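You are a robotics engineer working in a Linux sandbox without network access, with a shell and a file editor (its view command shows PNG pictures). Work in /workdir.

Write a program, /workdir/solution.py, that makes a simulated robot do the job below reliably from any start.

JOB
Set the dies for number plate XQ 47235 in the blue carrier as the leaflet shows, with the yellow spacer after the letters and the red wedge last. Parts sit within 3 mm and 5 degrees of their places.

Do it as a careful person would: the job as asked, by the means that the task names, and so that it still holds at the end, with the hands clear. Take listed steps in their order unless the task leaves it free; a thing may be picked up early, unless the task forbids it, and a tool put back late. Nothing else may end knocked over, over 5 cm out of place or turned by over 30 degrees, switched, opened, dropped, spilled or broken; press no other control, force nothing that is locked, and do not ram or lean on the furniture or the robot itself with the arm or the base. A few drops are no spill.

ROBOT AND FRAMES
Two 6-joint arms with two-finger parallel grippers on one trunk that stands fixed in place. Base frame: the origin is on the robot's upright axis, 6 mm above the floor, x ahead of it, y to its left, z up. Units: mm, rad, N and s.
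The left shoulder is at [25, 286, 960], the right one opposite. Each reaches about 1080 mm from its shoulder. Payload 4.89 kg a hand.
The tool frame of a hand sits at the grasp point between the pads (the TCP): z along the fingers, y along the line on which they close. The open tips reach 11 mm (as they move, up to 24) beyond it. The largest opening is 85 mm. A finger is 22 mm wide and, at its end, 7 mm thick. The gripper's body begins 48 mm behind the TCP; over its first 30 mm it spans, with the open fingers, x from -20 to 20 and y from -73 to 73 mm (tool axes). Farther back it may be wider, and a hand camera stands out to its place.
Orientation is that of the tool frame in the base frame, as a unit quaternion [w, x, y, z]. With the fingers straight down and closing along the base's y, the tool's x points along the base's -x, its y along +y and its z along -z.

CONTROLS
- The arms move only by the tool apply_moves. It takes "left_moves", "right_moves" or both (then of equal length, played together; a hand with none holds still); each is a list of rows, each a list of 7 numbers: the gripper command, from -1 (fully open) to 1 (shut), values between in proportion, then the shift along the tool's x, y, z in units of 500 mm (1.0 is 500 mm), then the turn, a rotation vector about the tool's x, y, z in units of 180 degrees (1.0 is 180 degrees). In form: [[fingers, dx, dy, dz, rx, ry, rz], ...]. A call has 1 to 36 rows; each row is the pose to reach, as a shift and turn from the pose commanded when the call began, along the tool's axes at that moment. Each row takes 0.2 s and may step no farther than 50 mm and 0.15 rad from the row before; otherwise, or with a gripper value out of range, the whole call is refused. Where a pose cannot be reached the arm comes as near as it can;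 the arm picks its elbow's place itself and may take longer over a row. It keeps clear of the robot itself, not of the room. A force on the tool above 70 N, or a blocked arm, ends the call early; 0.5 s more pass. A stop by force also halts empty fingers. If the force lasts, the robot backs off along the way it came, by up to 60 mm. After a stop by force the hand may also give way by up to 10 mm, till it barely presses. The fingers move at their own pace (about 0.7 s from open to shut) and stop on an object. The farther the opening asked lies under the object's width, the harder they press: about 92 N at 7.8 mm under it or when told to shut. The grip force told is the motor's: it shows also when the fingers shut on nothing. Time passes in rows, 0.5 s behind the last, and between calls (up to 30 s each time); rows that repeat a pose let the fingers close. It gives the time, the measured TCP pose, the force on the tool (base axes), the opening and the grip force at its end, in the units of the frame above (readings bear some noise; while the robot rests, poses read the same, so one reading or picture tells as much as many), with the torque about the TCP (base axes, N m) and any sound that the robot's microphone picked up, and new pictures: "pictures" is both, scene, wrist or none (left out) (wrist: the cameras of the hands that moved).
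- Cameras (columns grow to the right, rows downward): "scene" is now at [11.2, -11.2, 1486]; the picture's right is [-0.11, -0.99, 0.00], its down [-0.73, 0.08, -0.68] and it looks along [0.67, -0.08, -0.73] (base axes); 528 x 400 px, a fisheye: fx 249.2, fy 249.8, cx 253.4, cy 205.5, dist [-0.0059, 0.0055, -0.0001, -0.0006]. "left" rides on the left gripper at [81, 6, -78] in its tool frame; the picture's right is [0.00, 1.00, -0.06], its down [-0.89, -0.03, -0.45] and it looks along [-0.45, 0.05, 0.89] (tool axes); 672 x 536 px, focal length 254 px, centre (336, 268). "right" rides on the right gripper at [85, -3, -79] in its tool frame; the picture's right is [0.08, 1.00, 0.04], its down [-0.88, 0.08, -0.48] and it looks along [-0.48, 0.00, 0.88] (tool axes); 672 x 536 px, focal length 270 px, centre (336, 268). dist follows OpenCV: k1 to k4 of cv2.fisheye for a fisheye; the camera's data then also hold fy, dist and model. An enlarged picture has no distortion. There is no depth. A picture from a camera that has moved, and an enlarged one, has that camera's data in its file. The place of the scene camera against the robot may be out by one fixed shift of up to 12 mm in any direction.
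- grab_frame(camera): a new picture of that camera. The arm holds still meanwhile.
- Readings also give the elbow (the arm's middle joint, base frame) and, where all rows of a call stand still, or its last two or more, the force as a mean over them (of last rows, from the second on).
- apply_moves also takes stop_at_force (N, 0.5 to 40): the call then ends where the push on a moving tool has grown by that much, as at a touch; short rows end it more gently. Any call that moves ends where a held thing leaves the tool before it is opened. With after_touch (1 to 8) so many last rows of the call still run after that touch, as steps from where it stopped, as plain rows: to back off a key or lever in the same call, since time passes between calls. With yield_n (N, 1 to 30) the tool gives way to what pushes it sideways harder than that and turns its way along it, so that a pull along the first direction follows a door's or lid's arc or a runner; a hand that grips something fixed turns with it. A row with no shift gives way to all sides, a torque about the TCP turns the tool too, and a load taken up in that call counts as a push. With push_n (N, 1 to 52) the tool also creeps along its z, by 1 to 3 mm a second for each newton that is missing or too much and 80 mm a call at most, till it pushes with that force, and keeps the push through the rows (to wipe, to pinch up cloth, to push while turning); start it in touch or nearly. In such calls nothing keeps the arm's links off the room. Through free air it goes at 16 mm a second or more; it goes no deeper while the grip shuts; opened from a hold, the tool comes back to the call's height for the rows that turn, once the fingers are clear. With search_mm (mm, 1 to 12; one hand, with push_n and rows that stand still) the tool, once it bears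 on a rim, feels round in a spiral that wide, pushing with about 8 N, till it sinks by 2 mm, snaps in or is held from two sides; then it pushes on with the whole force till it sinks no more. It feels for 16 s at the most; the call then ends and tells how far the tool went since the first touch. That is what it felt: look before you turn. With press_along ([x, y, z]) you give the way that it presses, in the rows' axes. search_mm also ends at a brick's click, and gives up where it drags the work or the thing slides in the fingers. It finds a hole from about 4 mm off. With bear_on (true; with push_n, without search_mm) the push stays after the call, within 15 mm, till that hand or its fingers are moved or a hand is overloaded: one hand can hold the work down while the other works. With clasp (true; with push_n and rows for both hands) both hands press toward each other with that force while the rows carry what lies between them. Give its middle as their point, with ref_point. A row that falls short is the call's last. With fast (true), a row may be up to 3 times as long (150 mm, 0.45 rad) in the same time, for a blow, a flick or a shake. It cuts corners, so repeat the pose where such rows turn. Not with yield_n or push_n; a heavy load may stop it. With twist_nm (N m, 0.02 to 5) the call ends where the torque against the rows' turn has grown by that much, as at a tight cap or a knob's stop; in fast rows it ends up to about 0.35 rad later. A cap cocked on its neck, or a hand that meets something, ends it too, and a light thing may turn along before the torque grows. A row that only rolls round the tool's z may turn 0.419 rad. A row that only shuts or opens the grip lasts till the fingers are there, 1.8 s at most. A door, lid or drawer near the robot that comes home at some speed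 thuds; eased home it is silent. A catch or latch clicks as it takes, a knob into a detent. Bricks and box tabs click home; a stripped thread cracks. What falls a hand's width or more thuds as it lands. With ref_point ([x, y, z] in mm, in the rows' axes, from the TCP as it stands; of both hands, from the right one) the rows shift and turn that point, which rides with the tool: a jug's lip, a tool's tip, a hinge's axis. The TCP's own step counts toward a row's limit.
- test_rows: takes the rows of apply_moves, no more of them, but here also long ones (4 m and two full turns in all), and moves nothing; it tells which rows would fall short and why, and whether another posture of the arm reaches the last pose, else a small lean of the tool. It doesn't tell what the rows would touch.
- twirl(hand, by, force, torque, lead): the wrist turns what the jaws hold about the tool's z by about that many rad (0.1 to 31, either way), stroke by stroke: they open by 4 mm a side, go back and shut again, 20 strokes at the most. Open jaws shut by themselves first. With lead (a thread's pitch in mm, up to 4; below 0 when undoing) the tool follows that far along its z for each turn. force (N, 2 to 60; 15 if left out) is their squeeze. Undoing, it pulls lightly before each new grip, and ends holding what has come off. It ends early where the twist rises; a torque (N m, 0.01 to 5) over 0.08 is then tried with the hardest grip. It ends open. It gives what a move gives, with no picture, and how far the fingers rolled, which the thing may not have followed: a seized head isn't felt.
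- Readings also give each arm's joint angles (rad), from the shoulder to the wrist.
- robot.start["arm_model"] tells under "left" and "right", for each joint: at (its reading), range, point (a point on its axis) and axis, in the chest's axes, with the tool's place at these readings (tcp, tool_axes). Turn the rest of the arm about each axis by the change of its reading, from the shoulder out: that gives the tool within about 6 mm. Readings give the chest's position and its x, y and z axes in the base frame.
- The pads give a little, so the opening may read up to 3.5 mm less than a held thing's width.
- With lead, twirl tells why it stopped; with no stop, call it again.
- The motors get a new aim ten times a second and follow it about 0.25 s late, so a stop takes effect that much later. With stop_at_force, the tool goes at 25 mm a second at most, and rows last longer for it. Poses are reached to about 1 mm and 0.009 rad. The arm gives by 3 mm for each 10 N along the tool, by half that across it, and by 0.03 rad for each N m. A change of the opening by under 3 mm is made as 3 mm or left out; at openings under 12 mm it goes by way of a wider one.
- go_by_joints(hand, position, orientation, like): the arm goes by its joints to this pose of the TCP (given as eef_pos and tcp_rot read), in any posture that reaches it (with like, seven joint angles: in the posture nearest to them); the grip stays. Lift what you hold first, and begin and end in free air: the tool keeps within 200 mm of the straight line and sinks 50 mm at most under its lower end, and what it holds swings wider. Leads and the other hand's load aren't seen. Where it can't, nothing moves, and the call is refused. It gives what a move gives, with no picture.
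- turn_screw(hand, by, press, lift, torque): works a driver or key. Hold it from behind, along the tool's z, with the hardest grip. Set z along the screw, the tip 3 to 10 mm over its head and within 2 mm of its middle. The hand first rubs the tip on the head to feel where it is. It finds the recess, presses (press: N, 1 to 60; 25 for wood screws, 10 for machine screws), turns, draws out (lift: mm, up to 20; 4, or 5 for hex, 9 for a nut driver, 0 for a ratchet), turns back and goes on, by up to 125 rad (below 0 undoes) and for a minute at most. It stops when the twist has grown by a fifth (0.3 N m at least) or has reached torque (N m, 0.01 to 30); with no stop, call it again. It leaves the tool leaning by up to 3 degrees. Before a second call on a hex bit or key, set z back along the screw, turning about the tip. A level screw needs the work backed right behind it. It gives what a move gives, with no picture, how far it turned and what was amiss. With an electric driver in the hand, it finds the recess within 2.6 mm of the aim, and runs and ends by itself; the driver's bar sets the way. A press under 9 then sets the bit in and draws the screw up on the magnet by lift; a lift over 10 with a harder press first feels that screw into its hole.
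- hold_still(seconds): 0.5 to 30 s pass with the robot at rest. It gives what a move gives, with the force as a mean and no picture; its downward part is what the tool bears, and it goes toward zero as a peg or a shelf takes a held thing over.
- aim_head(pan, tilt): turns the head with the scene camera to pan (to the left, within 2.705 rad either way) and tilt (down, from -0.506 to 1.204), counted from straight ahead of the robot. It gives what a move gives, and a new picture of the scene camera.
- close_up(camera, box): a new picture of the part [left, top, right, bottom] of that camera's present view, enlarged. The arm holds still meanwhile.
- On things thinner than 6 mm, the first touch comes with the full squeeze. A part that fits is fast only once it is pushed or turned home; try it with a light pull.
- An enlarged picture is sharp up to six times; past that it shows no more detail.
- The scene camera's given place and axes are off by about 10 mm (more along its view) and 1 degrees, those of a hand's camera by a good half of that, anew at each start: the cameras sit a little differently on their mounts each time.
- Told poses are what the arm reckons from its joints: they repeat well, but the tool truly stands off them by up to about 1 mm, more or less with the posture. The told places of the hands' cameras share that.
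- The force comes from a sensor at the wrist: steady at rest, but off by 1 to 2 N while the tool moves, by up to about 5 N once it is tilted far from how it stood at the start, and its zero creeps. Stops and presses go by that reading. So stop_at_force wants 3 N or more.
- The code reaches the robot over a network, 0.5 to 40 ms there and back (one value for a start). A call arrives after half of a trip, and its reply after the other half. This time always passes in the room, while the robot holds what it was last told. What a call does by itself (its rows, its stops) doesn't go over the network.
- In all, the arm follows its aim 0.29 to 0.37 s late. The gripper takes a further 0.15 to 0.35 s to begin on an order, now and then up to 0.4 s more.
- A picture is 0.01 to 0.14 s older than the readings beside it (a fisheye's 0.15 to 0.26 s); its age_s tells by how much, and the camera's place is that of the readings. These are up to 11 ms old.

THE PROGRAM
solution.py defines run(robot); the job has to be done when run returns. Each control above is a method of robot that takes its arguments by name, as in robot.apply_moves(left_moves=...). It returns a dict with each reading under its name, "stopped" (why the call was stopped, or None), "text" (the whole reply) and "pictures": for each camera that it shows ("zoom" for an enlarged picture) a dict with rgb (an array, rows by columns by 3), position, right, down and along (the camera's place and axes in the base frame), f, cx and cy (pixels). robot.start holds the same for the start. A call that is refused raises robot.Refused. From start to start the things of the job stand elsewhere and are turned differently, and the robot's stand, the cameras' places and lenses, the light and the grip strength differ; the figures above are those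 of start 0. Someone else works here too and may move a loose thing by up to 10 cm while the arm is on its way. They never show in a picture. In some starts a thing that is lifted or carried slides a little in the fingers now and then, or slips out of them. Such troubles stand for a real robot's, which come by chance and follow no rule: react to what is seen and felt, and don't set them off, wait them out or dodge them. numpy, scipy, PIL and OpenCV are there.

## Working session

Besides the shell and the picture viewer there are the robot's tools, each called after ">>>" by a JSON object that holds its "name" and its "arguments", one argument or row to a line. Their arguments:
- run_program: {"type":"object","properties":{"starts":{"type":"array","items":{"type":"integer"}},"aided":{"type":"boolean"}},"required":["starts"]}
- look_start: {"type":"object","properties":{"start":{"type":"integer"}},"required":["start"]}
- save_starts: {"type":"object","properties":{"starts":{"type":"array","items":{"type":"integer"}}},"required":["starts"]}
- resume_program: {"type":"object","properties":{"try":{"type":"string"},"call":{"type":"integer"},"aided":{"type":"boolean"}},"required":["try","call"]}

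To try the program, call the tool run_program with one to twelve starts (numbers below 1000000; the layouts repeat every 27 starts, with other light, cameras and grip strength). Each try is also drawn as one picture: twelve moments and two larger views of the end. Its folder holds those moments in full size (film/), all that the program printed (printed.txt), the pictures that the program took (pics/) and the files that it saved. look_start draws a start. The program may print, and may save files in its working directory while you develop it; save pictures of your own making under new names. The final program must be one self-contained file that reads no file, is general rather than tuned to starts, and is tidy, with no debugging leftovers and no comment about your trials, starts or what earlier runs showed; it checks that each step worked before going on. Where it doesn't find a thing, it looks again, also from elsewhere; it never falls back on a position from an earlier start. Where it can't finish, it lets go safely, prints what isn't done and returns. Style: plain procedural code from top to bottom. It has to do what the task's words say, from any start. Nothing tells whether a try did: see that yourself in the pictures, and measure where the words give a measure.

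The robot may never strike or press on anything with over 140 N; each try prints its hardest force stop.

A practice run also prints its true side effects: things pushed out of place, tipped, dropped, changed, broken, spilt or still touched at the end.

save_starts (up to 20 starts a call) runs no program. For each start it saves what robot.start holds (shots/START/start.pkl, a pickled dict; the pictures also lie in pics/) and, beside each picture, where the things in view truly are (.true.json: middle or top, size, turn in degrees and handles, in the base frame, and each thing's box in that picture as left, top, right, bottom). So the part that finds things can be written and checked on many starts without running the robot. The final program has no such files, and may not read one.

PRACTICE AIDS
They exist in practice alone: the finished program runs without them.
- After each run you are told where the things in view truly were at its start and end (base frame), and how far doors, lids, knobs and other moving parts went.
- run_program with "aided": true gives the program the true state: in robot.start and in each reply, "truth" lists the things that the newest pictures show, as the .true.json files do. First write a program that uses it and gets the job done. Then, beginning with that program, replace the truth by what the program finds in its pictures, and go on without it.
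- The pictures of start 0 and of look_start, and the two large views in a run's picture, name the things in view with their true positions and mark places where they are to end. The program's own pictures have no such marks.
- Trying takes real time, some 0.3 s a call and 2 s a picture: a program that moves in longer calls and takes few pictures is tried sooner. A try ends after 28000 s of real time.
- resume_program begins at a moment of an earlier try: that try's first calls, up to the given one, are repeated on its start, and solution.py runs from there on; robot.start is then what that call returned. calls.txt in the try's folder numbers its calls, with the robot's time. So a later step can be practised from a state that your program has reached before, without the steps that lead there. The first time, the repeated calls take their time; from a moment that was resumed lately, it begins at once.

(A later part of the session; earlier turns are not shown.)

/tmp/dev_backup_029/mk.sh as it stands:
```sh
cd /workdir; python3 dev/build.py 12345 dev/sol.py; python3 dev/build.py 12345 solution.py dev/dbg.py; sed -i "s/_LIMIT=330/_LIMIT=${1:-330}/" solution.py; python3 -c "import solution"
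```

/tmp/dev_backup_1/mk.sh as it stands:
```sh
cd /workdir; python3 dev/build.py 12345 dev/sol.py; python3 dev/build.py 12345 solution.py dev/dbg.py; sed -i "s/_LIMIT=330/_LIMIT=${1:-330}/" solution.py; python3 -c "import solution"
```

```bash
cd /workdir && sed -n 900,1200p dev/sol.py
```

```text
            view["pose"] = frame(SIDE[hand] * values[5:8]) @ view["told"] @ frame(*np.split(job["bias"][hand], 2))

    def residuals(values, scale):
        adopt(values)
        misfits = [misfit(view, match, job["carrier"], job["size"]) for view, match in zip(views, matches)]
        return np.r_[softened(np.concatenate(misfits), scale), values[5:] * np.repeat((3, 0.1, 50, 0.1, 50), 3)]

    before = np.hstack([job["carrier"][:3, 3], yaw_of(job["carrier"]), job["size"], np.zeros(3), *job["bias"].values()])
    values = before
    for scale, span in ((5, None), (1.5, 2.5), (1, 1.5), (1, 1.5)):
        values = least_squares(residuals, values, x_scale="jac", max_nfev=25, args=(scale,)).x
        adopt(values)
        if span:
            matches = [trace(view, "carrier", job["carrier"], job["size"], span, view["hand boxes"]) for view in views]
    shares = np.reshape([len(match["points"]) / max(match["visible"], 1) for match in matches], (2, -1))
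    if shares.mean(1).min() < 0.75:
        adopt(before)
        return False
    return True


def measure_pan(job, views):
    """The pan is the grey patch round the carrier on the wooden bench."""
    grain, half = 2.0, (560, 240)
    plane = job["carrier"] @ frame((0, 30, PAN_RIM / 2 - CARRIER_HEIGHT * job["size"]))
    warmth, count = 0, 0
    for view in views:
        flat, valid = flatten(view, plane, half, grain)
        valid &= flat.max(2) > 45
        warmth, count = warmth + valid * (flat[..., 0] - flat[..., 2]) / (flat.sum(2) + 30), count + valid
    warmth = warmth / np.maximum(count, 1)
    grey = np.uint8((count > 0) & (warmth < np.median(warmth[60:-60, 100:-100]) + 0.06))
    grey = cv2.morphologyEx(cv2.medianBlur(grey, 5), cv2.MORPH_OPEN, np.ones((15, 15)))
    labels = cv2.connectedComponents(grey)[1]
    patch = np.uint8(labels == np.bincount(labels[60:-60, 100:-100].ravel())[1:].argmax() + 1)
    cv2.fillPoly(patch, cv2.findContours(patch, cv2.RETR_EXTERNAL, cv2.CHAIN_APPROX_SIMPLE)[0], 1)
    patch = cv2.morphologyEx(patch, cv2.MORPH_OPEN, np.ones((45, 45)))
    middle, sides, angle = cv2.minAreaRect(cv2.findNonZero(patch))
    quarters = round(angle / 90)
    job["pan half"] = (np.roll(sides, quarters) + 1) * grain / 2
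    job["pan"] = raised(level(flat_point(plane, patch, middle, grain),
                              yaw_of(plane) + np.radians(angle - 90 * quarters)), -PAN_RIM / 2)


def part_plane(job, position):
    """The level plane of the tops of the parts in the pan, at this position."""
    height = job["carrier"][2, 3] + (HEIGHT - CARRIER_HEIGHT) * job["size"]
    return level((*position[:2], height), yaw_of(job["carrier"]))


def scan(job, position, half, distance, lean=(0.0, 0.0)):
    """Look at a patch of the bench and note the parts that lie face up in it."""
    plane = part_plane(job, position)
    view = look_at(job, nearer_hand(plane), plane, np.add(half, 20), distance, 0.0, lean)
    for name, pose in find_parts(view, plane, half, job["size"]).items():
        if name not in job["set"]:
            job["parts"][name] = pose
    return view


def survey(job):
    """True up both cameras, and find the carrier, the pan and the parts."""
    for _ in range(4):
        search_carrier(job)
        if true_cameras(job):
            break
    else:
        raise Trouble("the views of the carrier do not agree")
    views = [scan(job, placed(job["carrier"], (u, 35, 0)), (150, 185), 380) for u in (405, 135, -135, -405)]
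    measure_pan(job, views)


def find_sign(job, name, pose):
    """A tumbled die can fill its place in four ways. A look at its nearer broad face tells in which, if any."""
    size = job["size"]
    ways = sorted((turned(pose, turn, size) for turn in np.pi * np.eye(4, 3)), key=lambda way: way[:3, 2] @ (1, 0, -2))
    face, normal = ways[0], ways[0][:3, 2]
    view = look_at(job, nearer_hand(face), level(face[:3, 3], yaw_of(job["carrier"])), (50, 50), 230, 0.0,
                   -0.8 * normal[:2])
    scores = [max(likeness(view, name, way @ frame((x, y, 0)), size) for x, y in product((-1.2, 0, 1.2), repeat=2))
              for way in ways[:2]]
    well_lit = normal[2] > 0.7
    if max(scores) > (0.85 if well_lit else 0.45):
        return ways[np.argmax(scores)]
    return ways[2] if not well_lit or plain(view, face, np.multiply(FACE, size)) else None


def forget(job, name, hints):
    """Have a part looked for anew, first near the hinted positions."""
    del job["parts"][name]
    job["hints"][name] = hints


def search_part(job, name, distance):
    """Look for a part near its hints, then all over the bench, from above and aslant. Tells whether it was found."""
    hints = job["hints"].get(name, [job["pan"][:3, 3]])
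    patches = placed(job["pan"], list(product(range(-450, 451, 180), (-110, 90), (0,))))
    for position in [*hints, *sorted(patches, key=lambda patch: np.linalg.norm(patch - hints[0]))]:
        views = []
        for lean in ((0, 0), (0.55, 0), (0, 0.5), (0, -0.5)):
            views.append(scan(job, position, (130, 130), distance, lean))
            if name in job["parts"]:
                return True
        plane = part_plane(job, position)
        if name == "wedge":
            pose = find_tumbled_wedge(views, plane, job["size"])
        else:
            pose = find_tumbled_die(views, plane, job["size"], obstacles(job))
            pose = None if pose is None else find_sign(job, name, pose)
        if pose is not None:
            job["parts"][name] = pose
            return True
    return False


# ---------------------------------------------------------------- choosing a grip

def missing(job):
    return ORDER[len(job["set"]):]


def slot(job, name):
    """Where a part belongs."""
    place = (ORDER.index(name) - 4) * PITCH, 0, HEIGHT - POCKET_DEPTH
    return job["carrier"] @ frame(np.multiply(place, job["size"]))


def lowest(job, name, pose):
    return min(corners(solid)[:, 2].min() for solid in part_boxes(name, pose, job["size"]))


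def carried(job, pose):
    """A part's pose, lifted to the height at which it is carried."""
    return raised(pose, job["carrier"][2, 3] + CARRY - lowest(job, "spacer", pose))


def hovering(tool, height):
    """The tool, drawn up from a part without moving along the line on which the fingers close."""
    up = np.array([0, 0, 1]) - tool[2, 1] * tool[:3, 1]
    return frame(height * up / max(up[2], 0.5)) @ tool


def make_grips(job, quarters, settings, skews=(0,)):
    """Ways to hold a part, by its ends for even quarters.

    A setting is the fingers' tilt round the part's middle, and how far their tips stay beside and short of it.
    """
    grips = []
    for hand, quarter, skew, (tilt, aside, short), margin in product(SIDE, quarters, skews, settings, (6.5, 3.5)):
        width = (LENGTH, WIDTH)[quarter % 2] * job["size"]
        tool = (level((0, 0, -HEIGHT / 2 * job["size"]), quarter * np.pi / 2 + skew) @ frame(turn=(0, -tilt, 0))
                @ frame((aside, 0, short + finger_reach(width))) @ DOWN)
        kind = (hand, quarter, tilt)
        grips.append({"hand": hand, "tool": tool, "width": width, "opening": width + 2 * margin, "kind": kind,
                      "risk": 40 * abs(skew) + (abs(aside) + short) / 3 - margin / 2 + 2 * job["failed"].count(kind)})
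    return grips


def setting_grips(job, name):
    """The grips with which a hand can put a part in its slot: by its ends, with the finger tips over the rim."""
    over_middle = (POCKET_DEPTH - HEIGHT / 2) * job["size"] + 2.2
    settings = [(tilt, 0, (over_middle + FINGER_HALF_WIDTH * abs(np.sin(tilt))) / np.cos(tilt))
                for tilt in np.radians((0, -8, 8, -15, 15, -22))]
    return [grip for grip in make_grips(job, (0, 2), settings) if slot_for(job, name, grip) is not None]


def shifting_grips(job, skews=(0,), asides=(0,)):
    """Grips from all round a part, deep and shallow."""
    grips = []
    for quarters, across in (((0, 2), WIDTH), ((1, 3), LENGTH)):
        half, settings = np.array([across, HEIGHT]) / 2 * job["size"], []
        for tilt, aside in product(np.radians(np.arange(-180, 180, 10)), asides):
            start, way = aside * np.array([np.cos(tilt), np.sin(tilt)]), np.array([-np.sin(tilt), np.cos(tilt)])
            surface = ((half - np.sign(way) * start) / (np.abs(way) + 1e-9)).min()
            settings += [(tilt, aside, surface - bite) for bite in (14, 10, 5 + 2 * abs(np.sin(2 * tilt)))]
        grips += make_grips(job, quarters, settings, skews)
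    return grips


def from_above(grip, pose):
    tool = pose @ grip["tool"]
    return tool[2, 2] < -0.42 and abs(tool[2, 1]) < 0.72


def in_reach(job, grip, pose):
    hand, tool = grip["hand"], pose @ grip["tool"]
    return (from_above(grip, pose) and reachable(job, hand, tool) and reachable(job, hand, hovering(tool, HOVER))
            and reachable(job, hand, carried(job, pose) @ grip["tool"]))


def room(grip, pose, boxes):
    return clearance(hand_boxes(pose @ grip["tool"], grip["opening"]), boxes)


def usable(job, grips, pose, boxes, gap=1.5):
    """Those grips that reach a part at this pose and keep this gap to the boxes, the safest first."""
    def risk(grip):
        tool = pose @ grip["tool"]
        return (grip["risk"] + 7 * slope_of(tool @ DOWN) - 2 * min(room(grip, pose, boxes), 3)
                - min(posture(job, grip["hand"], tool)[0], 100) / 100)

    return sorted((grip for grip in grips if in_reach(job, grip, pose) and room(grip, pose, boxes) > gap), key=risk)


def sighting(job, grip, place):
    """Where the tool holds a part so that its camera sees the slot in front of the part."""
    tool = carried(job, place) @ grip["tool"]
    return frame(-32 * np.sign(tool[:3, 0] @ place[:3, 0]) * place[:3, 0]) @ tool


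def slot_for(job, name, grip):
    """The part's pose in its slot, if the hand can bring it there with this grip."""
    poses = [slot(job, name) @ level((0, 0, 0), turn) for turn in ((0, np.pi) if name in EITHER_WAY else (0,))]
    poses = [pose for pose in poses
             if in_reach(job, grip, pose) and reachable(job, grip["hand"], sighting(job, grip, pose))]
    return min(poses, key=lambda pose: abs(posture(job, grip["hand"], pose @ grip["tool"])[2]), default=None)


def lie(job, name, roll):
    """The pose of a part that is rolled about its length and rests on the plane z = 0."""
    pose = frame((0, 0, 0), (0, roll, 0)) @ frame((0, 0, HEIGHT / 2 * job["size"]))
    return raised(pose, -lowest(job, name, pose))


def clears_floor(grip, lying):
    return from_above(grip, lying) and room(grip, lying, [box(np.eye(4), (500, 500), -50, 0)]) > 1.5


def free_spots(job, near, boxes):
    """Frames on the pan's floor at which a part can lie with room all round, the nearest first."""
    half, spots = np.array([WIDTH, LENGTH]) / 2 * job["size"] + 9, []
    for u, v, turn in product(*[np.arange(36 - side, side - 35, 20) for side in job["pan half"]], range(4)):
        spot = job["pan"] @ level((u, v, 0), turn * np.pi / 4)
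        if clearance([box(spot, half, 3, 30)], boxes) > 1:
            spots += [spot, spot @ level((0, 0, 0), np.pi)]
    return sorted(spots, key=lambda spot: np.linalg.norm(spot[:2, 3] - near[:2, 3]))


def can_set_down(job, grip, pose, rest, boxes):
    """Whether the hand can take a part from the pose to the rest, keeping clear of the leaflet on its way."""
    if not in_reach(job, grip, rest) or room(grip, rest, boxes) < 1.5:
        return False
    way = path(job, grip["hand"], *(carried(job, part) @ grip["tool"] for part in (pose, rest)), 45)
    return all(clearance(hand_boxes(tool, grip["width"]), [backdrop(job)]) > 0 for tool in way)


def can_take_up(job, grips, rest, boxes):
    """Whether one of the grips will serve for a part that is set down at about this rest."""
    strays = [level(rest[:3, 3] + (8, 0, 0), turn) @ frame(-rest[:3, 3]) @ rest for turn in (-0.1, 0.1)]
    return any(all(in_reach(job, grip, pose) for pose in strays) and room(grip, rest, boxes) > 3.5 for grip in grips)


def plan_shift(job, name, grips, boxes):
    """One of the grips and a pose on the pan to bring the part to, or None.

    The part is laid face up; failing that on a side, or face down, at a spot from where it can be turned on.
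    """
    pose, spots = job["parts"][name], free_spots(job, slot(job, name), boxes)
    onward = sorted(setting_grips(job, name), key=lambda grip: grip["risk"])[:4]
    for rolls in ((0,), (np.pi / 2, -np.pi / 2), () if name == "wedge" else (np.pi,)):
        lies = [lie(job, name, roll) for roll in rolls]
        for grip, lying in product(grips, lies):
            if clears_floor(grip, lying):
                for rest in (spot @ lying for spot in spots):
                    if can_set_down(job, grip, pose, rest, boxes) and can_take_up(job, onward, rest, boxes):
                        return grip, rest
        onward = [grip for grip in shifting_grips(job) if any(clears_floor(grip, lying) for lying in lies)]
    return None


def plan(job, name):
    """The next move of a part, as a grip and a pose on the pan; no pose where it can go straight to its slot.

    A part that is hemmed in is taken off its middle, and at need with the fingers brushing its neighbours.
    """
    pose, boxes = job["parts"][name], obstacles(job, name)
    direct = usable(job, setting_grips(job, name), pose, boxes)
    if direct and name == missing(job)[0]:
        return direct[0], None
    skews = (0, 0.16, -0.16) if abs(pose[2, 2]) > 0.995 else (0,)
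    for asides, gap in (((0,), 1.5), ((8, -8), 1.5), ((0, 8, -8), -2.5)):
        shift = plan_shift(job, name, usable(job, shifting_grips(job, skews, asides), pose, boxes, gap), boxes)
        if shift is not None:
            return shift
    raise Trouble(f"no grip takes {name} from where it lies")


# ---------------------------------------------------------------- moving a part

def examine(job, name, grip):
    """Hover over a part and measure it, if its top shows from there. Tells whether the grip can go ahead."""
    hand, guess, size = grip["hand"], job["parts"][name], job["size"]
    tool = hovering(guess @ grip["tool"], HOVER)
    take_turn(job, hand)
    job["opening"][hand] = grip["opening"]
    move(job, hand, tool)
    eye = local(guess, (tool @ job["mount"][hand])[:3, 3])
    if eye[2] < 0.55 * np.linalg.norm(eye) or slope_of(guess) > 0.9:
        return True
    view = look(job, hand, corners(box(guess, (32, 42), 0, 0)))
    boxes = screens(job, view, name)
```

```bash
cd /workdir && sed -n 1200,1490p dev/sol.py
```

```text
    boxes = screens(job, view, name)
    pose, merit = fit_lying(view, name, around(guess, 3), size, boxes)
    if merit < 0.85:
        raise Trouble(f"{name} is not where it was")
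    if name == "X":     # it looks nearly the same when turned half round
        ways = [pose, fit_lying(view, name, [pose @ level((0, 0, 0), np.pi)], size, boxes)[0]]
        pose = max(ways, key=lambda way: fit(view, name, way, size, IN_PLANE, boxes)[1] - slope_of(way))
    job["parts"][name] = pose
    shift, turn = offset(guess, pose)
    planned, measured = (room(grip, place, obstacles(job, name)) for place in (guess, pose))
    return np.linalg.norm(shift) < 6 and np.linalg.norm(turn) < 0.08 and measured > min(planned, 1.5) - 0.5


def holds(job, grip):
    return job["reading"][grip["hand"] + "_gripper_width"] > grip["width"] - 5


def let_go(job, grip):
    hand = grip["hand"]
    set_fingers(job, hand, grip["width"] + 8)
    job["held"] = None
    rise(job, hand, job["aim"][hand][2, 3] + HOVER)


def pick(job, name, grip):
    """Lower the open fingers round a part, grip it and lift it."""
    hand, pose = grip["hand"], job["parts"][name]
    tool = pose @ grip["tool"]
    move(job, hand, hovering(tool, HOVER - 12))
    if feel(job, hand, tool, 10, 3) > 2.5:
        move(job, hand, hovering(tool, HOVER), 15)
        raise Trouble(f"the fingers met something on the way down to {name}")
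    set_fingers(job, hand, grip["width"] - 10)
    if abs(job["reading"][hand + "_gripper_width"] - grip["width"]) > 3.5:
        set_fingers(job, hand, grip["opening"])
        move(job, hand, hovering(tool, HOVER), 15)
        raise Trouble(f"the fingers did not close on {name}")
    job["held"] = grip
    move(job, hand, raised(tool, 12), 6)
    if lowest(job, name, pose) + 12 < job["carrier"][2, 3] + CARRY:
        move(job, hand, carried(job, pose) @ grip["tool"], 15)


def measure_held(job, name, grip, points):
    """Measure how the part sits in the fingers, in a picture that also takes in the points."""
    hand = grip["hand"]
    if not holds(job, grip):
        raise Trouble(f"{name} slipped out of the fingers")
    tool = tool_pose(job, hand)
    guess = tool @ np.linalg.inv(grip["tool"])
    view = look(job, hand, np.vstack([corners(box(guess, (28, 36), 0, 0)), points]))
    slides = sorted(product((0, 4, -4, 8, -8), (0, -4, 4, -8), (0, 0.2, -0.2)), key=np.linalg.norm)
    guesses = [guess @ frame((x, 0, z), (0, pitch, 0)) for x, z, pitch in slides]
    pose, merit = best_fit(view, name, guesses, job["size"], GRIPPED, hand_boxes(tool, grip["width"] - 2)[:4])
    if merit < 0.7:
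        raise Trouble(f"{name} is not to be seen between the fingers")
    grip["tool"] = np.linalg.inv(pose) @ tool
    return view, pose


def set_down(job, name, grip, rest):
    """Put the held part on a free spot."""
    hand = grip["hand"]
    move(job, hand, carried(job, rest) @ grip["tool"], 30)
    if feel(job, hand, raised(rest, -5) @ grip["tool"], 6) > 17 or not holds(job, grip):
        raise Trouble(f"{name} did not get down to its spot")
    job["parts"][name] = rest
    let_go(job, grip)


def lower_into_pocket(job, grip, entry):
    """Lower the held part to just over the floor, giving way to the rim's chamfer. Tells whether it got in."""
    hand, goal = grip["hand"], raised(entry, 1.5) @ grip["tool"]
    untouched = np.array(job["reading"][hand + "_force"])
    for _ in range(5):
        feel(job, hand, goal, 12)
        height = tool_pose(job, hand)[2, 3] - goal[2, 3]
        if height < 2 or height > POCKET_DEPTH + 1:
            break
        aside = np.clip(0.15 * (job["reading"][hand + "_force"] - untouched)[:2], -0.5, 0.5)
        goal = frame((*aside, -height)) @ tool_pose(job, hand)
    return height < 2 and holds(job, grip)


def insert(job, name, grip):
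    """Bring the held part into its slot: down with a gap to its neighbour, then along the pocket up to it.

    Tells whether it went in; if not, the hand still holds it.
    """
    hand, size = grip["hand"], job["size"]
    for _ in range(3):
        place = slot_for(job, name, grip)
        if place is None:
            break
        move(job, hand, sighting(job, grip, place), 30)
        view, held = measure_held(job, name, grip, corners(box(place, (55, 45), -11, -11)))
        boxes = rim_screens(view, boxes_of_parts(job, name) + part_boxes(name, held, size))
        carrier, share = fit(view, "carrier", job["carrier"], size, SIDEWAYS, boxes)
        if share < 0.6:
            break
        place = raised(carrier, job["carrier"][2, 3] - carrier[2, 3]) @ np.linalg.inv(job["carrier"]) @ place
        towards_wedge = carrier[:3, 0]
        entry = frame(towards_wedge * (-CLOSE_UP / 2 if name == "wedge" else ENTRY_GAP)) @ place
        move(job, hand, carried(job, entry) @ grip["tool"])
        if lower_into_pocket(job, grip, entry):
            if name != "wedge":
                feel(job, hand, frame(-(ENTRY_GAP + CLOSE_UP) * towards_wedge) @ job["aim"][hand], 12, 1)
            feel(job, hand, raised(job["aim"][hand], -12), 20, 1)
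            job["parts"][name] = place
            let_go(job, grip)
            check_flat(job, hand, name)
            return True
        move(job, hand, carried(job, entry) @ grip["tool"], 10)
    return False


def put_aside(job, name):
    """After a failed step, put down what is still held: on a free spot, or else where it is."""
    grip = job["held"]
    hand, boxes = grip["hand"], obstacles(job, name)
    pose = job["aim"][hand] @ np.linalg.inv(grip["tool"])
    if holds(job, grip):
        lies = [lie(job, name, roll) for roll in (0, np.pi / 2, -np.pi / 2, np.pi)]
        rests = (spot @ lying for lying in lies if clears_floor(grip, lying) for spot in free_spots(job, pose, boxes))
        try:
            move(job, hand, carried(job, pose) @ grip["tool"], 10)
            set_down(job, name, grip, next(rest for rest in rests if can_set_down(job, grip, pose, rest, boxes)))
            return
        except (Trouble, job["robot"].Refused, StopIteration):
            if holds(job, grip):
                feel(job, hand, raised(job["aim"][hand], -70), 6)
    let_go(job, grip)


def recover(job, name):
    """Free the hand, and forget where the part was: it will be looked for along the way that it was carried."""
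    grip = job["held"]
    if grip is not None:
        put_aside(job, name)
    if name in job["parts"]:
        first = job["parts"][name][:3, 3]
        last = first if grip is None else job["aim"][grip["hand"]][:3, 3]
        length = np.linalg.norm((first - last)[:2]) + 1
        forget(job, name, [last + (first - last) * min(back / length, 1) for back in np.arange(50, length + 80, 160)])


# ---------------------------------------------------------------- checking the carrier

def locate_carrier(job, hand, lean):
    """Measure where the carrier stands, and move what is set in it along. Gives the picture."""
    for yaw in (0.0, 0.5, -0.5):
        view = look_at(job, hand, job["carrier"], (175, 60), 270, yaw, lean)
        boxes = rim_screens(view, boxes_of_parts(job))
        pose, share = fit(view, "carrier", job["carrier"], job["size"], IN_PLANE, boxes)
        found = share > 0.65
        if not found:
            view = look_at(job, hand, job["carrier"], (300, 190), 380, yaw)
            pose = see_carrier(job, view, job["carrier"], 120, 0.6)
        if pose is not None:
            pose = level((*pose[:2, 3], job["carrier"][2, 3]), yaw_of(pose))
            for name in job["set"]:
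                job["parts"][name] = pose @ np.linalg.inv(job["carrier"]) @ job["parts"][name]
            job["carrier"] = pose
        if found:
            return view
    raise Trouble("the carrier is not to be seen")


def lies_flat(job, view, name):
    place = job["parts"][name]
    pose, merit = best_fit(view, name, around(place, 1.5), job["size"], LOOSE, screens(job, view, name))
    return merit > 0.75 and slope_of(pose) < np.radians(3.5) and pose[2, 3] < place[2, 3] + 1.5


def check_flat(job, hand, name):
    """See that the part which was just let go lies on the pocket's floor: along the row, in doubt also across it."""
    place, half = slot(job, name), (35, 45)
    if not (lies_flat(job, look(job, hand, corners(box(place, half, 0, 0))), name)
            or lies_flat(job, look_at(job, hand, place, half, 170, 0.0, (0.2, 0)), name)):
        raise Trouble(f"{name} does not lie flat in its slot")


def seated(job, view, name):
    """Whether a picture from aslant shows the part down in its slot. Notes its pose if so."""
    place = slot(job, name)
    pose, merit = best_fit(view, name, around(place, 2)[:3], job["size"], IN_PLANE, screens(job, view, name))
    shift, turn = offset(place, pose)
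    if merit < 0.8 or not -3 < shift[0] < 1.7 or abs(shift[1]) > 1.5 or abs(turn[2]) > 0.05:
        return False
    job["parts"][name] = pose
    return True


def inspect(job, hand, names):
    """Note how far the row of these parts is in order. A part that no view shows in its slot is looked for."""
    doubtful = names
    for sideways in (0.0, 0.3, -0.3):
        if doubtful:
            view = locate_carrier(job, hand, (0.38, sideways))
            doubtful = [name for name in doubtful if not seated(job, view, name)]
    job["set"] = names[:names.index(doubtful[0])] if doubtful else names
    for name in doubtful:
        forget(job, name, [slot(job, name)[:3, 3]])


# ---------------------------------------------------------------- the job

def begin(robot):
    job = {"robot": robot, "reading": robot.start, "size": 1.0, "parts": {}, "set": [], "held": None,
           "failed": [], "hints": {},
           "carrier": level(BENCH, -np.pi / 2), "pan": level(BENCH, -np.pi / 2), "pan half": np.array([400.0, 250.0]),
           "aim": {}, "opening": {}, "mount": {}, "bias": {}, "shoulder": {}}
    for hand in SIDE:
        job["aim"][hand] = tool_pose(job, hand)
        job["opening"][hand] = MAX_OPENING
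        job["mount"][hand] = np.linalg.inv(job["aim"][hand]) @ camera_pose(robot.start["pictures"][hand])
        job["bias"][hand] = np.zeros(6)
        job["shoulder"][hand] = np.add(robot.start["chest position"], robot.start["arm_model"][hand]["point"][0])
    return job


def advance(job, name):
    """Take a part one step on: to a free spot, or into its slot."""
    grip, rest = plan(job, name)
    try:
        if not examine(job, name, grip):
            return
        tumbled = slope_of(job["parts"][name]) > 0.9
        pick(job, name, grip)
        if rest is not None:
            set_down(job, name, grip, rest)
        elif not insert(job, name, grip):
            job["failed"].append(grip["kind"])
            put_aside(job, name)
    except Trouble:
        job["failed"].append(grip["kind"])
        raise
    if rest is None:
        inspect(job, grip["hand"], job["set"] + [name])
    elif tumbled:
        forget(job, name, [rest[:3, 3]])


def next_part(job):
    """The first part that is missing from the row, unless a later one is lost or has to leave the pocket."""
    pocket = [box(job["carrier"], np.multiply(POCKET, job["size"]) - 5, -POCKET_DEPTH, 30)]
    lost = [name for name in missing(job) if name in job["hints"] and name not in job["parts"]]
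    inside = [name for name in missing(job) if name in job["parts"]
              and clearance(part_boxes(name, job["parts"][name], job["size"]), pocket) < 0]
    return (lost + inside[::-1] + missing(job))[0]


def set_parts(job):
    """Find or move the next part, till none is missing from the row."""
    steps = dict.fromkeys(ORDER, 0)
    while missing(job):
        name = next_part(job)
        if steps[name] == 0:
            job["failed"].clear()
        steps[name] += 1
        if steps[name] > 24:
            raise Trouble(f"too many attempts at {name}")
        try:
            if name in job["parts"]:
                advance(job, name)
            elif not any(search_part(job, name, distance) for distance in (300, 260, 340)):
                print(f"Giving up: {name} is not to be found.")
                return
        except (Trouble, job["robot"].Refused) as trouble:
            print(f"Trying again: {trouble}.")
            recover(job, name)


def run(robot):
    job = begin(robot)
    try:
        survey(job)
        set_parts(job)
    except (Trouble, robot.Refused) as trouble:
        print(f"Giving up: {trouble}.")
    for hand in SIDE:
        try:
            park(job, hand)
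        except (Trouble, robot.Refused) as trouble:
            print(f"Not parked: {trouble}.")
    print(f"Not set: {', '.join(missing(job))}." if missing(job) else "All nine parts sit in their slots.")
```

```bash
cd /workdir && bash dev/mk.sh 700 && cat dev/dbg.py | head -80 && cat dev/ev.py
```

```text
# ---- development only
import time as _time, traceback as _tb, pickle as _pickle
np.set_printoptions(suppress=True, precision=1, linewidth=200)
_NAMES={'X':'letter x die','Q':'letter q die','4':'figure four die','7':'figure seven die','2':'figure two die','3':'figure three die','5':'figure five die','K':'letter k die','1':'figure one die','8':'figure eight die','spacer':'seal spacer','wedge':'locking wedge'}
_LIMIT=330
def support(view, match, pose, size):
    tolerance = np.maximum(0.6 * np.linalg.norm(match["across"], axis=1), 0.45)
    return (np.abs(misfit(view, match, pose, size)) < tolerance).sum() / max(match["visible"], 1)
_S={'depth':0,'calls':0,'truth':{}}
def _f(v):
    if isinstance(v,np.ndarray) and v.shape==(4,4):
        return '<%.1f %.1f %.1f y%.1f s%.1f>'%(*v[:3,3],np.degrees(yaw_of(v)),np.degrees(slope_of(v)))
        if 'robot' in v: return ''
        if 'tool' in v:
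            t=v['tool']; return '{%s w%.0f m%.1f tilt%.1f tcp%s}'%(v['hand'],v['width'],(v['opening']-v['width'])/2,np.degrees(np.arctan2(-t[2,0],-t[2,2])),t[:3,3])
        if 'rgb' in v: return 'view#%s'%v.get('n')
        return ' '.join(k+_f(x) for k,x in v.items())
    if isinstance(v,(tuple,list)): return '('+' '.join(_f(x) for x in v[:12])+')'
    if isinstance(v,(float,np.floating)): return '%.2f'%v
    if isinstance(v,np.ndarray) and v.size>12: return '[..]'
    return str(v)
_print=print
def _log(*a):
    with open('log.txt','a') as f: _print('%3d '%_S['calls']+' '*_S['depth']+' '.join(str(x) for x in a),file=f)
def print(*a): _log('PRINT',*a); _print(_S['calls'],*a)
def _wrap(name,before=False,after=None,quiet=(),args=True):
    fn=globals()[name]
    def w(*a,**k):
        mute=_S.get('mute',0)
        if before and not mute: _log(name,*[_f(x) for x in a])
        _S['depth']+=1
        if quiet: _S['mute']=mute+1
        try: r=fn(*a,**k)
        finally: _S['depth']-=1; _S['mute']=mute
        if not mute and (not before or r is not None or after): _log('=' if before else name,*([_f(x) for x in a[:3]] if args and not before else []),'->',_f(r),after(r,*a) if after else '')
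        return r
    globals()[name]=w
def _hand(r,job,hand,*a):
    d=job['reading']; return 'at %s F%s w%.1f/%.0f %s'%(_f(tool_pose(job,hand)),d[hand+'_force'],d[hand+'_gripper_width'],d[hand+'_finger_force'],(d['stopped'] or '')[:90])
_look=look
def look(job,hand,points):
    v=_look(job,hand,points); v['n']=_S['calls']; _S['views']=_S.get('views',[])[-12:]+[v]; return v
_play=play
def play(job,hand,poses,**o):
    r=_play(job,hand,poses,**o)
    e=offset(poses[-1],tool_pose(job,hand))
    if not o and (not r or np.linalg.norm(e[0])>2 or np.linalg.norm(e[1])>.02): _log('  play short',_f(poses[-1]),_hand(r,job,hand),job['reading']['stopped'])
    return r
_wrap('fit',args=False,after=lambda r,v,n,g,*a:'%s view#%s moved %s'%(n,v.get('n'),offset(g,r[0])[0]))
_wrap('best_fit',quiet=True,args=False,after=lambda r,v,n,g,*a:'%s view#%s moved %s'%(n,v.get('n'),offset(g[0],r[0])[0]))
_wrap('find_parts',quiet=True)
_wrap('see_carrier',quiet=True)
def _cal(r,job):
    _pickle.dump({'size':job['size'],'carrier':job['carrier'],'mount':job['mount'],**job['bias']},open('cal.pkl','wb'))
    return '%s size %.4f '%(_f(job['carrier']),job['size'])+' '.join('%s %s'%(b[:3],np.degrees(b[3:]).round(2).tolist()) for b in job['bias'].values())+' found/support '+' '.join('%.2f/%.2f'%(len(m['points'])/max(m['visible'],1),support(v,m,job['carrier'],job['size'])) for v in _S['views'][-12:] for m in [trace(v,'carrier',job['carrier'],job['size'],1.2,v['hand boxes'])])
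_wrap('true_cameras',after=_cal)
_wrap('measure_pan',args=False,after=lambda r,job,v:'%s %s'%(_f(job['pan']),job['pan half']*2))
_wrap('find_tumbled_die',args=False);_wrap('find_tumbled_wedge',args=False);_wrap('find_sign');_wrap('plan');_wrap('feel',after=_hand);_wrap('set_fingers',after=_hand)
_wrap('measure_held',after=lambda r,job,n,g,p:_f(g))
_wrap('seated',quiet=True,after=lambda r,job,v,n:offset(slot(job,n),job['parts'][n])[0] if r else '')
for _n in ('check_flat','examine','pick','set_down','insert','recover','search_part','inspect'): _wrap(_n,before=True)
class _Robot:
    def __init__(s,r): s.r=r; s.start=r.start; s.Refused=r.Refused
    def __getattr__(s,n):
        def call(**k):
            _S['calls']+=1
            if _S['calls']>_LIMIT: raise RuntimeError('call limit')
            r=getattr(s.r,n)(**k)
            for line in r['text'].split('\n'):
                if 'sound' in line or 'heard' in line: _log('SOUND',line)
            if r.get('truth'):
                for t in (r['truth']['things'] if isinstance(r['truth'],dict) else r['truth']):
                    o=_S['truth'].get(t['name'])
                    if o is None or np.abs(np.subtract(o['centre'],t['centre'])).max()>1.1: _log('   TRUTH',t['name'],t['centre'],t.get('yaw'),t.get('tilt'),t.get('foot_top_z'),t.get('size') if o is None else '')
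                    _S['truth'][t['name']]=t
            return r
        return call
_run=run
def run(robot):
# evaluate aided logs: final true offsets, tilts, margins of the program's own checks
import glob,re,sys,numpy as np
O=['letter x die','letter q die','seal spacer','figure four die','figure seven die','figure two die','figure three die','figure five die','locking wedge']
for f in sorted(sum((glob.glob('/workdir/runs/%s*/log.txt'%a) for a in sys.argv[1:]),[])):
    T={};T0={};flat=[];seat=[];prev='';fmax=0;cf=[]
    for l in open(f):
        m=re.search(r'TRUTH (.*?) \[(.*?)\] (\S+) (\S+) \[(.*?)\] ?(\[.*\])?',l)
        if m: T[m[1]]=(np.array(eval(m[2])),float(m[3]),float(m[4]),eval(m[5])); T0.setdefault(m[1],T[m[1]]+(m[6],))
        m=re.search(r'best_fit -> \(<.* s(\S+)> ([\d.]+)\) .*moved \[(.*)\]',l)
        if m and 'check_flat' in prev: flat.append((float(m[1]),float(m[2]),float(m[3].split()[2])))
        m=re.search(r'seated .*-> (\w+) (\[(.*)\])?',l)
        if m: seat.append([float(x) for x in m[3].split()] if m[1]=='True' else [9,9,9])
        m=re.search(r' F\[(.*?)\]',l)
        if m: fmax=max(fmax,np.linalg.norm(eval(m[1])))
        m=re.search(r'fit -> \(<.*> ([\d.]+)\) carrier',l)
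        if m: cf.append(float(m[1]))
        if 'TRUTH' not in l: prev=l
    flat=np.array(flat or [[0,0,0]]); seat=np.array(seat or [[0,0,0]])
    s='%s flat: slope<%.1f merit>%.2f dz %.1f..%.1f | seat x %.1f..%.1f y %.1f..%.1f | carrier>%.2f F%.0f'%(f.split('/')[-2],flat[:,0].max(),flat[:,1].min(),flat[:,2].min(),flat[:,2].max(),seat[:,0].min(),seat[:,0].max(),seat[:,1].min(),seat[:,1].max(),min(cf or [0]),fmax)
    if T: s+=' | moved: '+' '.join('%s %.0f'%(n,np.linalg.norm(T[n][0]-T0[n][0])) for n in T if n not in O and np.linalg.norm(T[n][0]-T0[n][0])>0)
    print(s)
```

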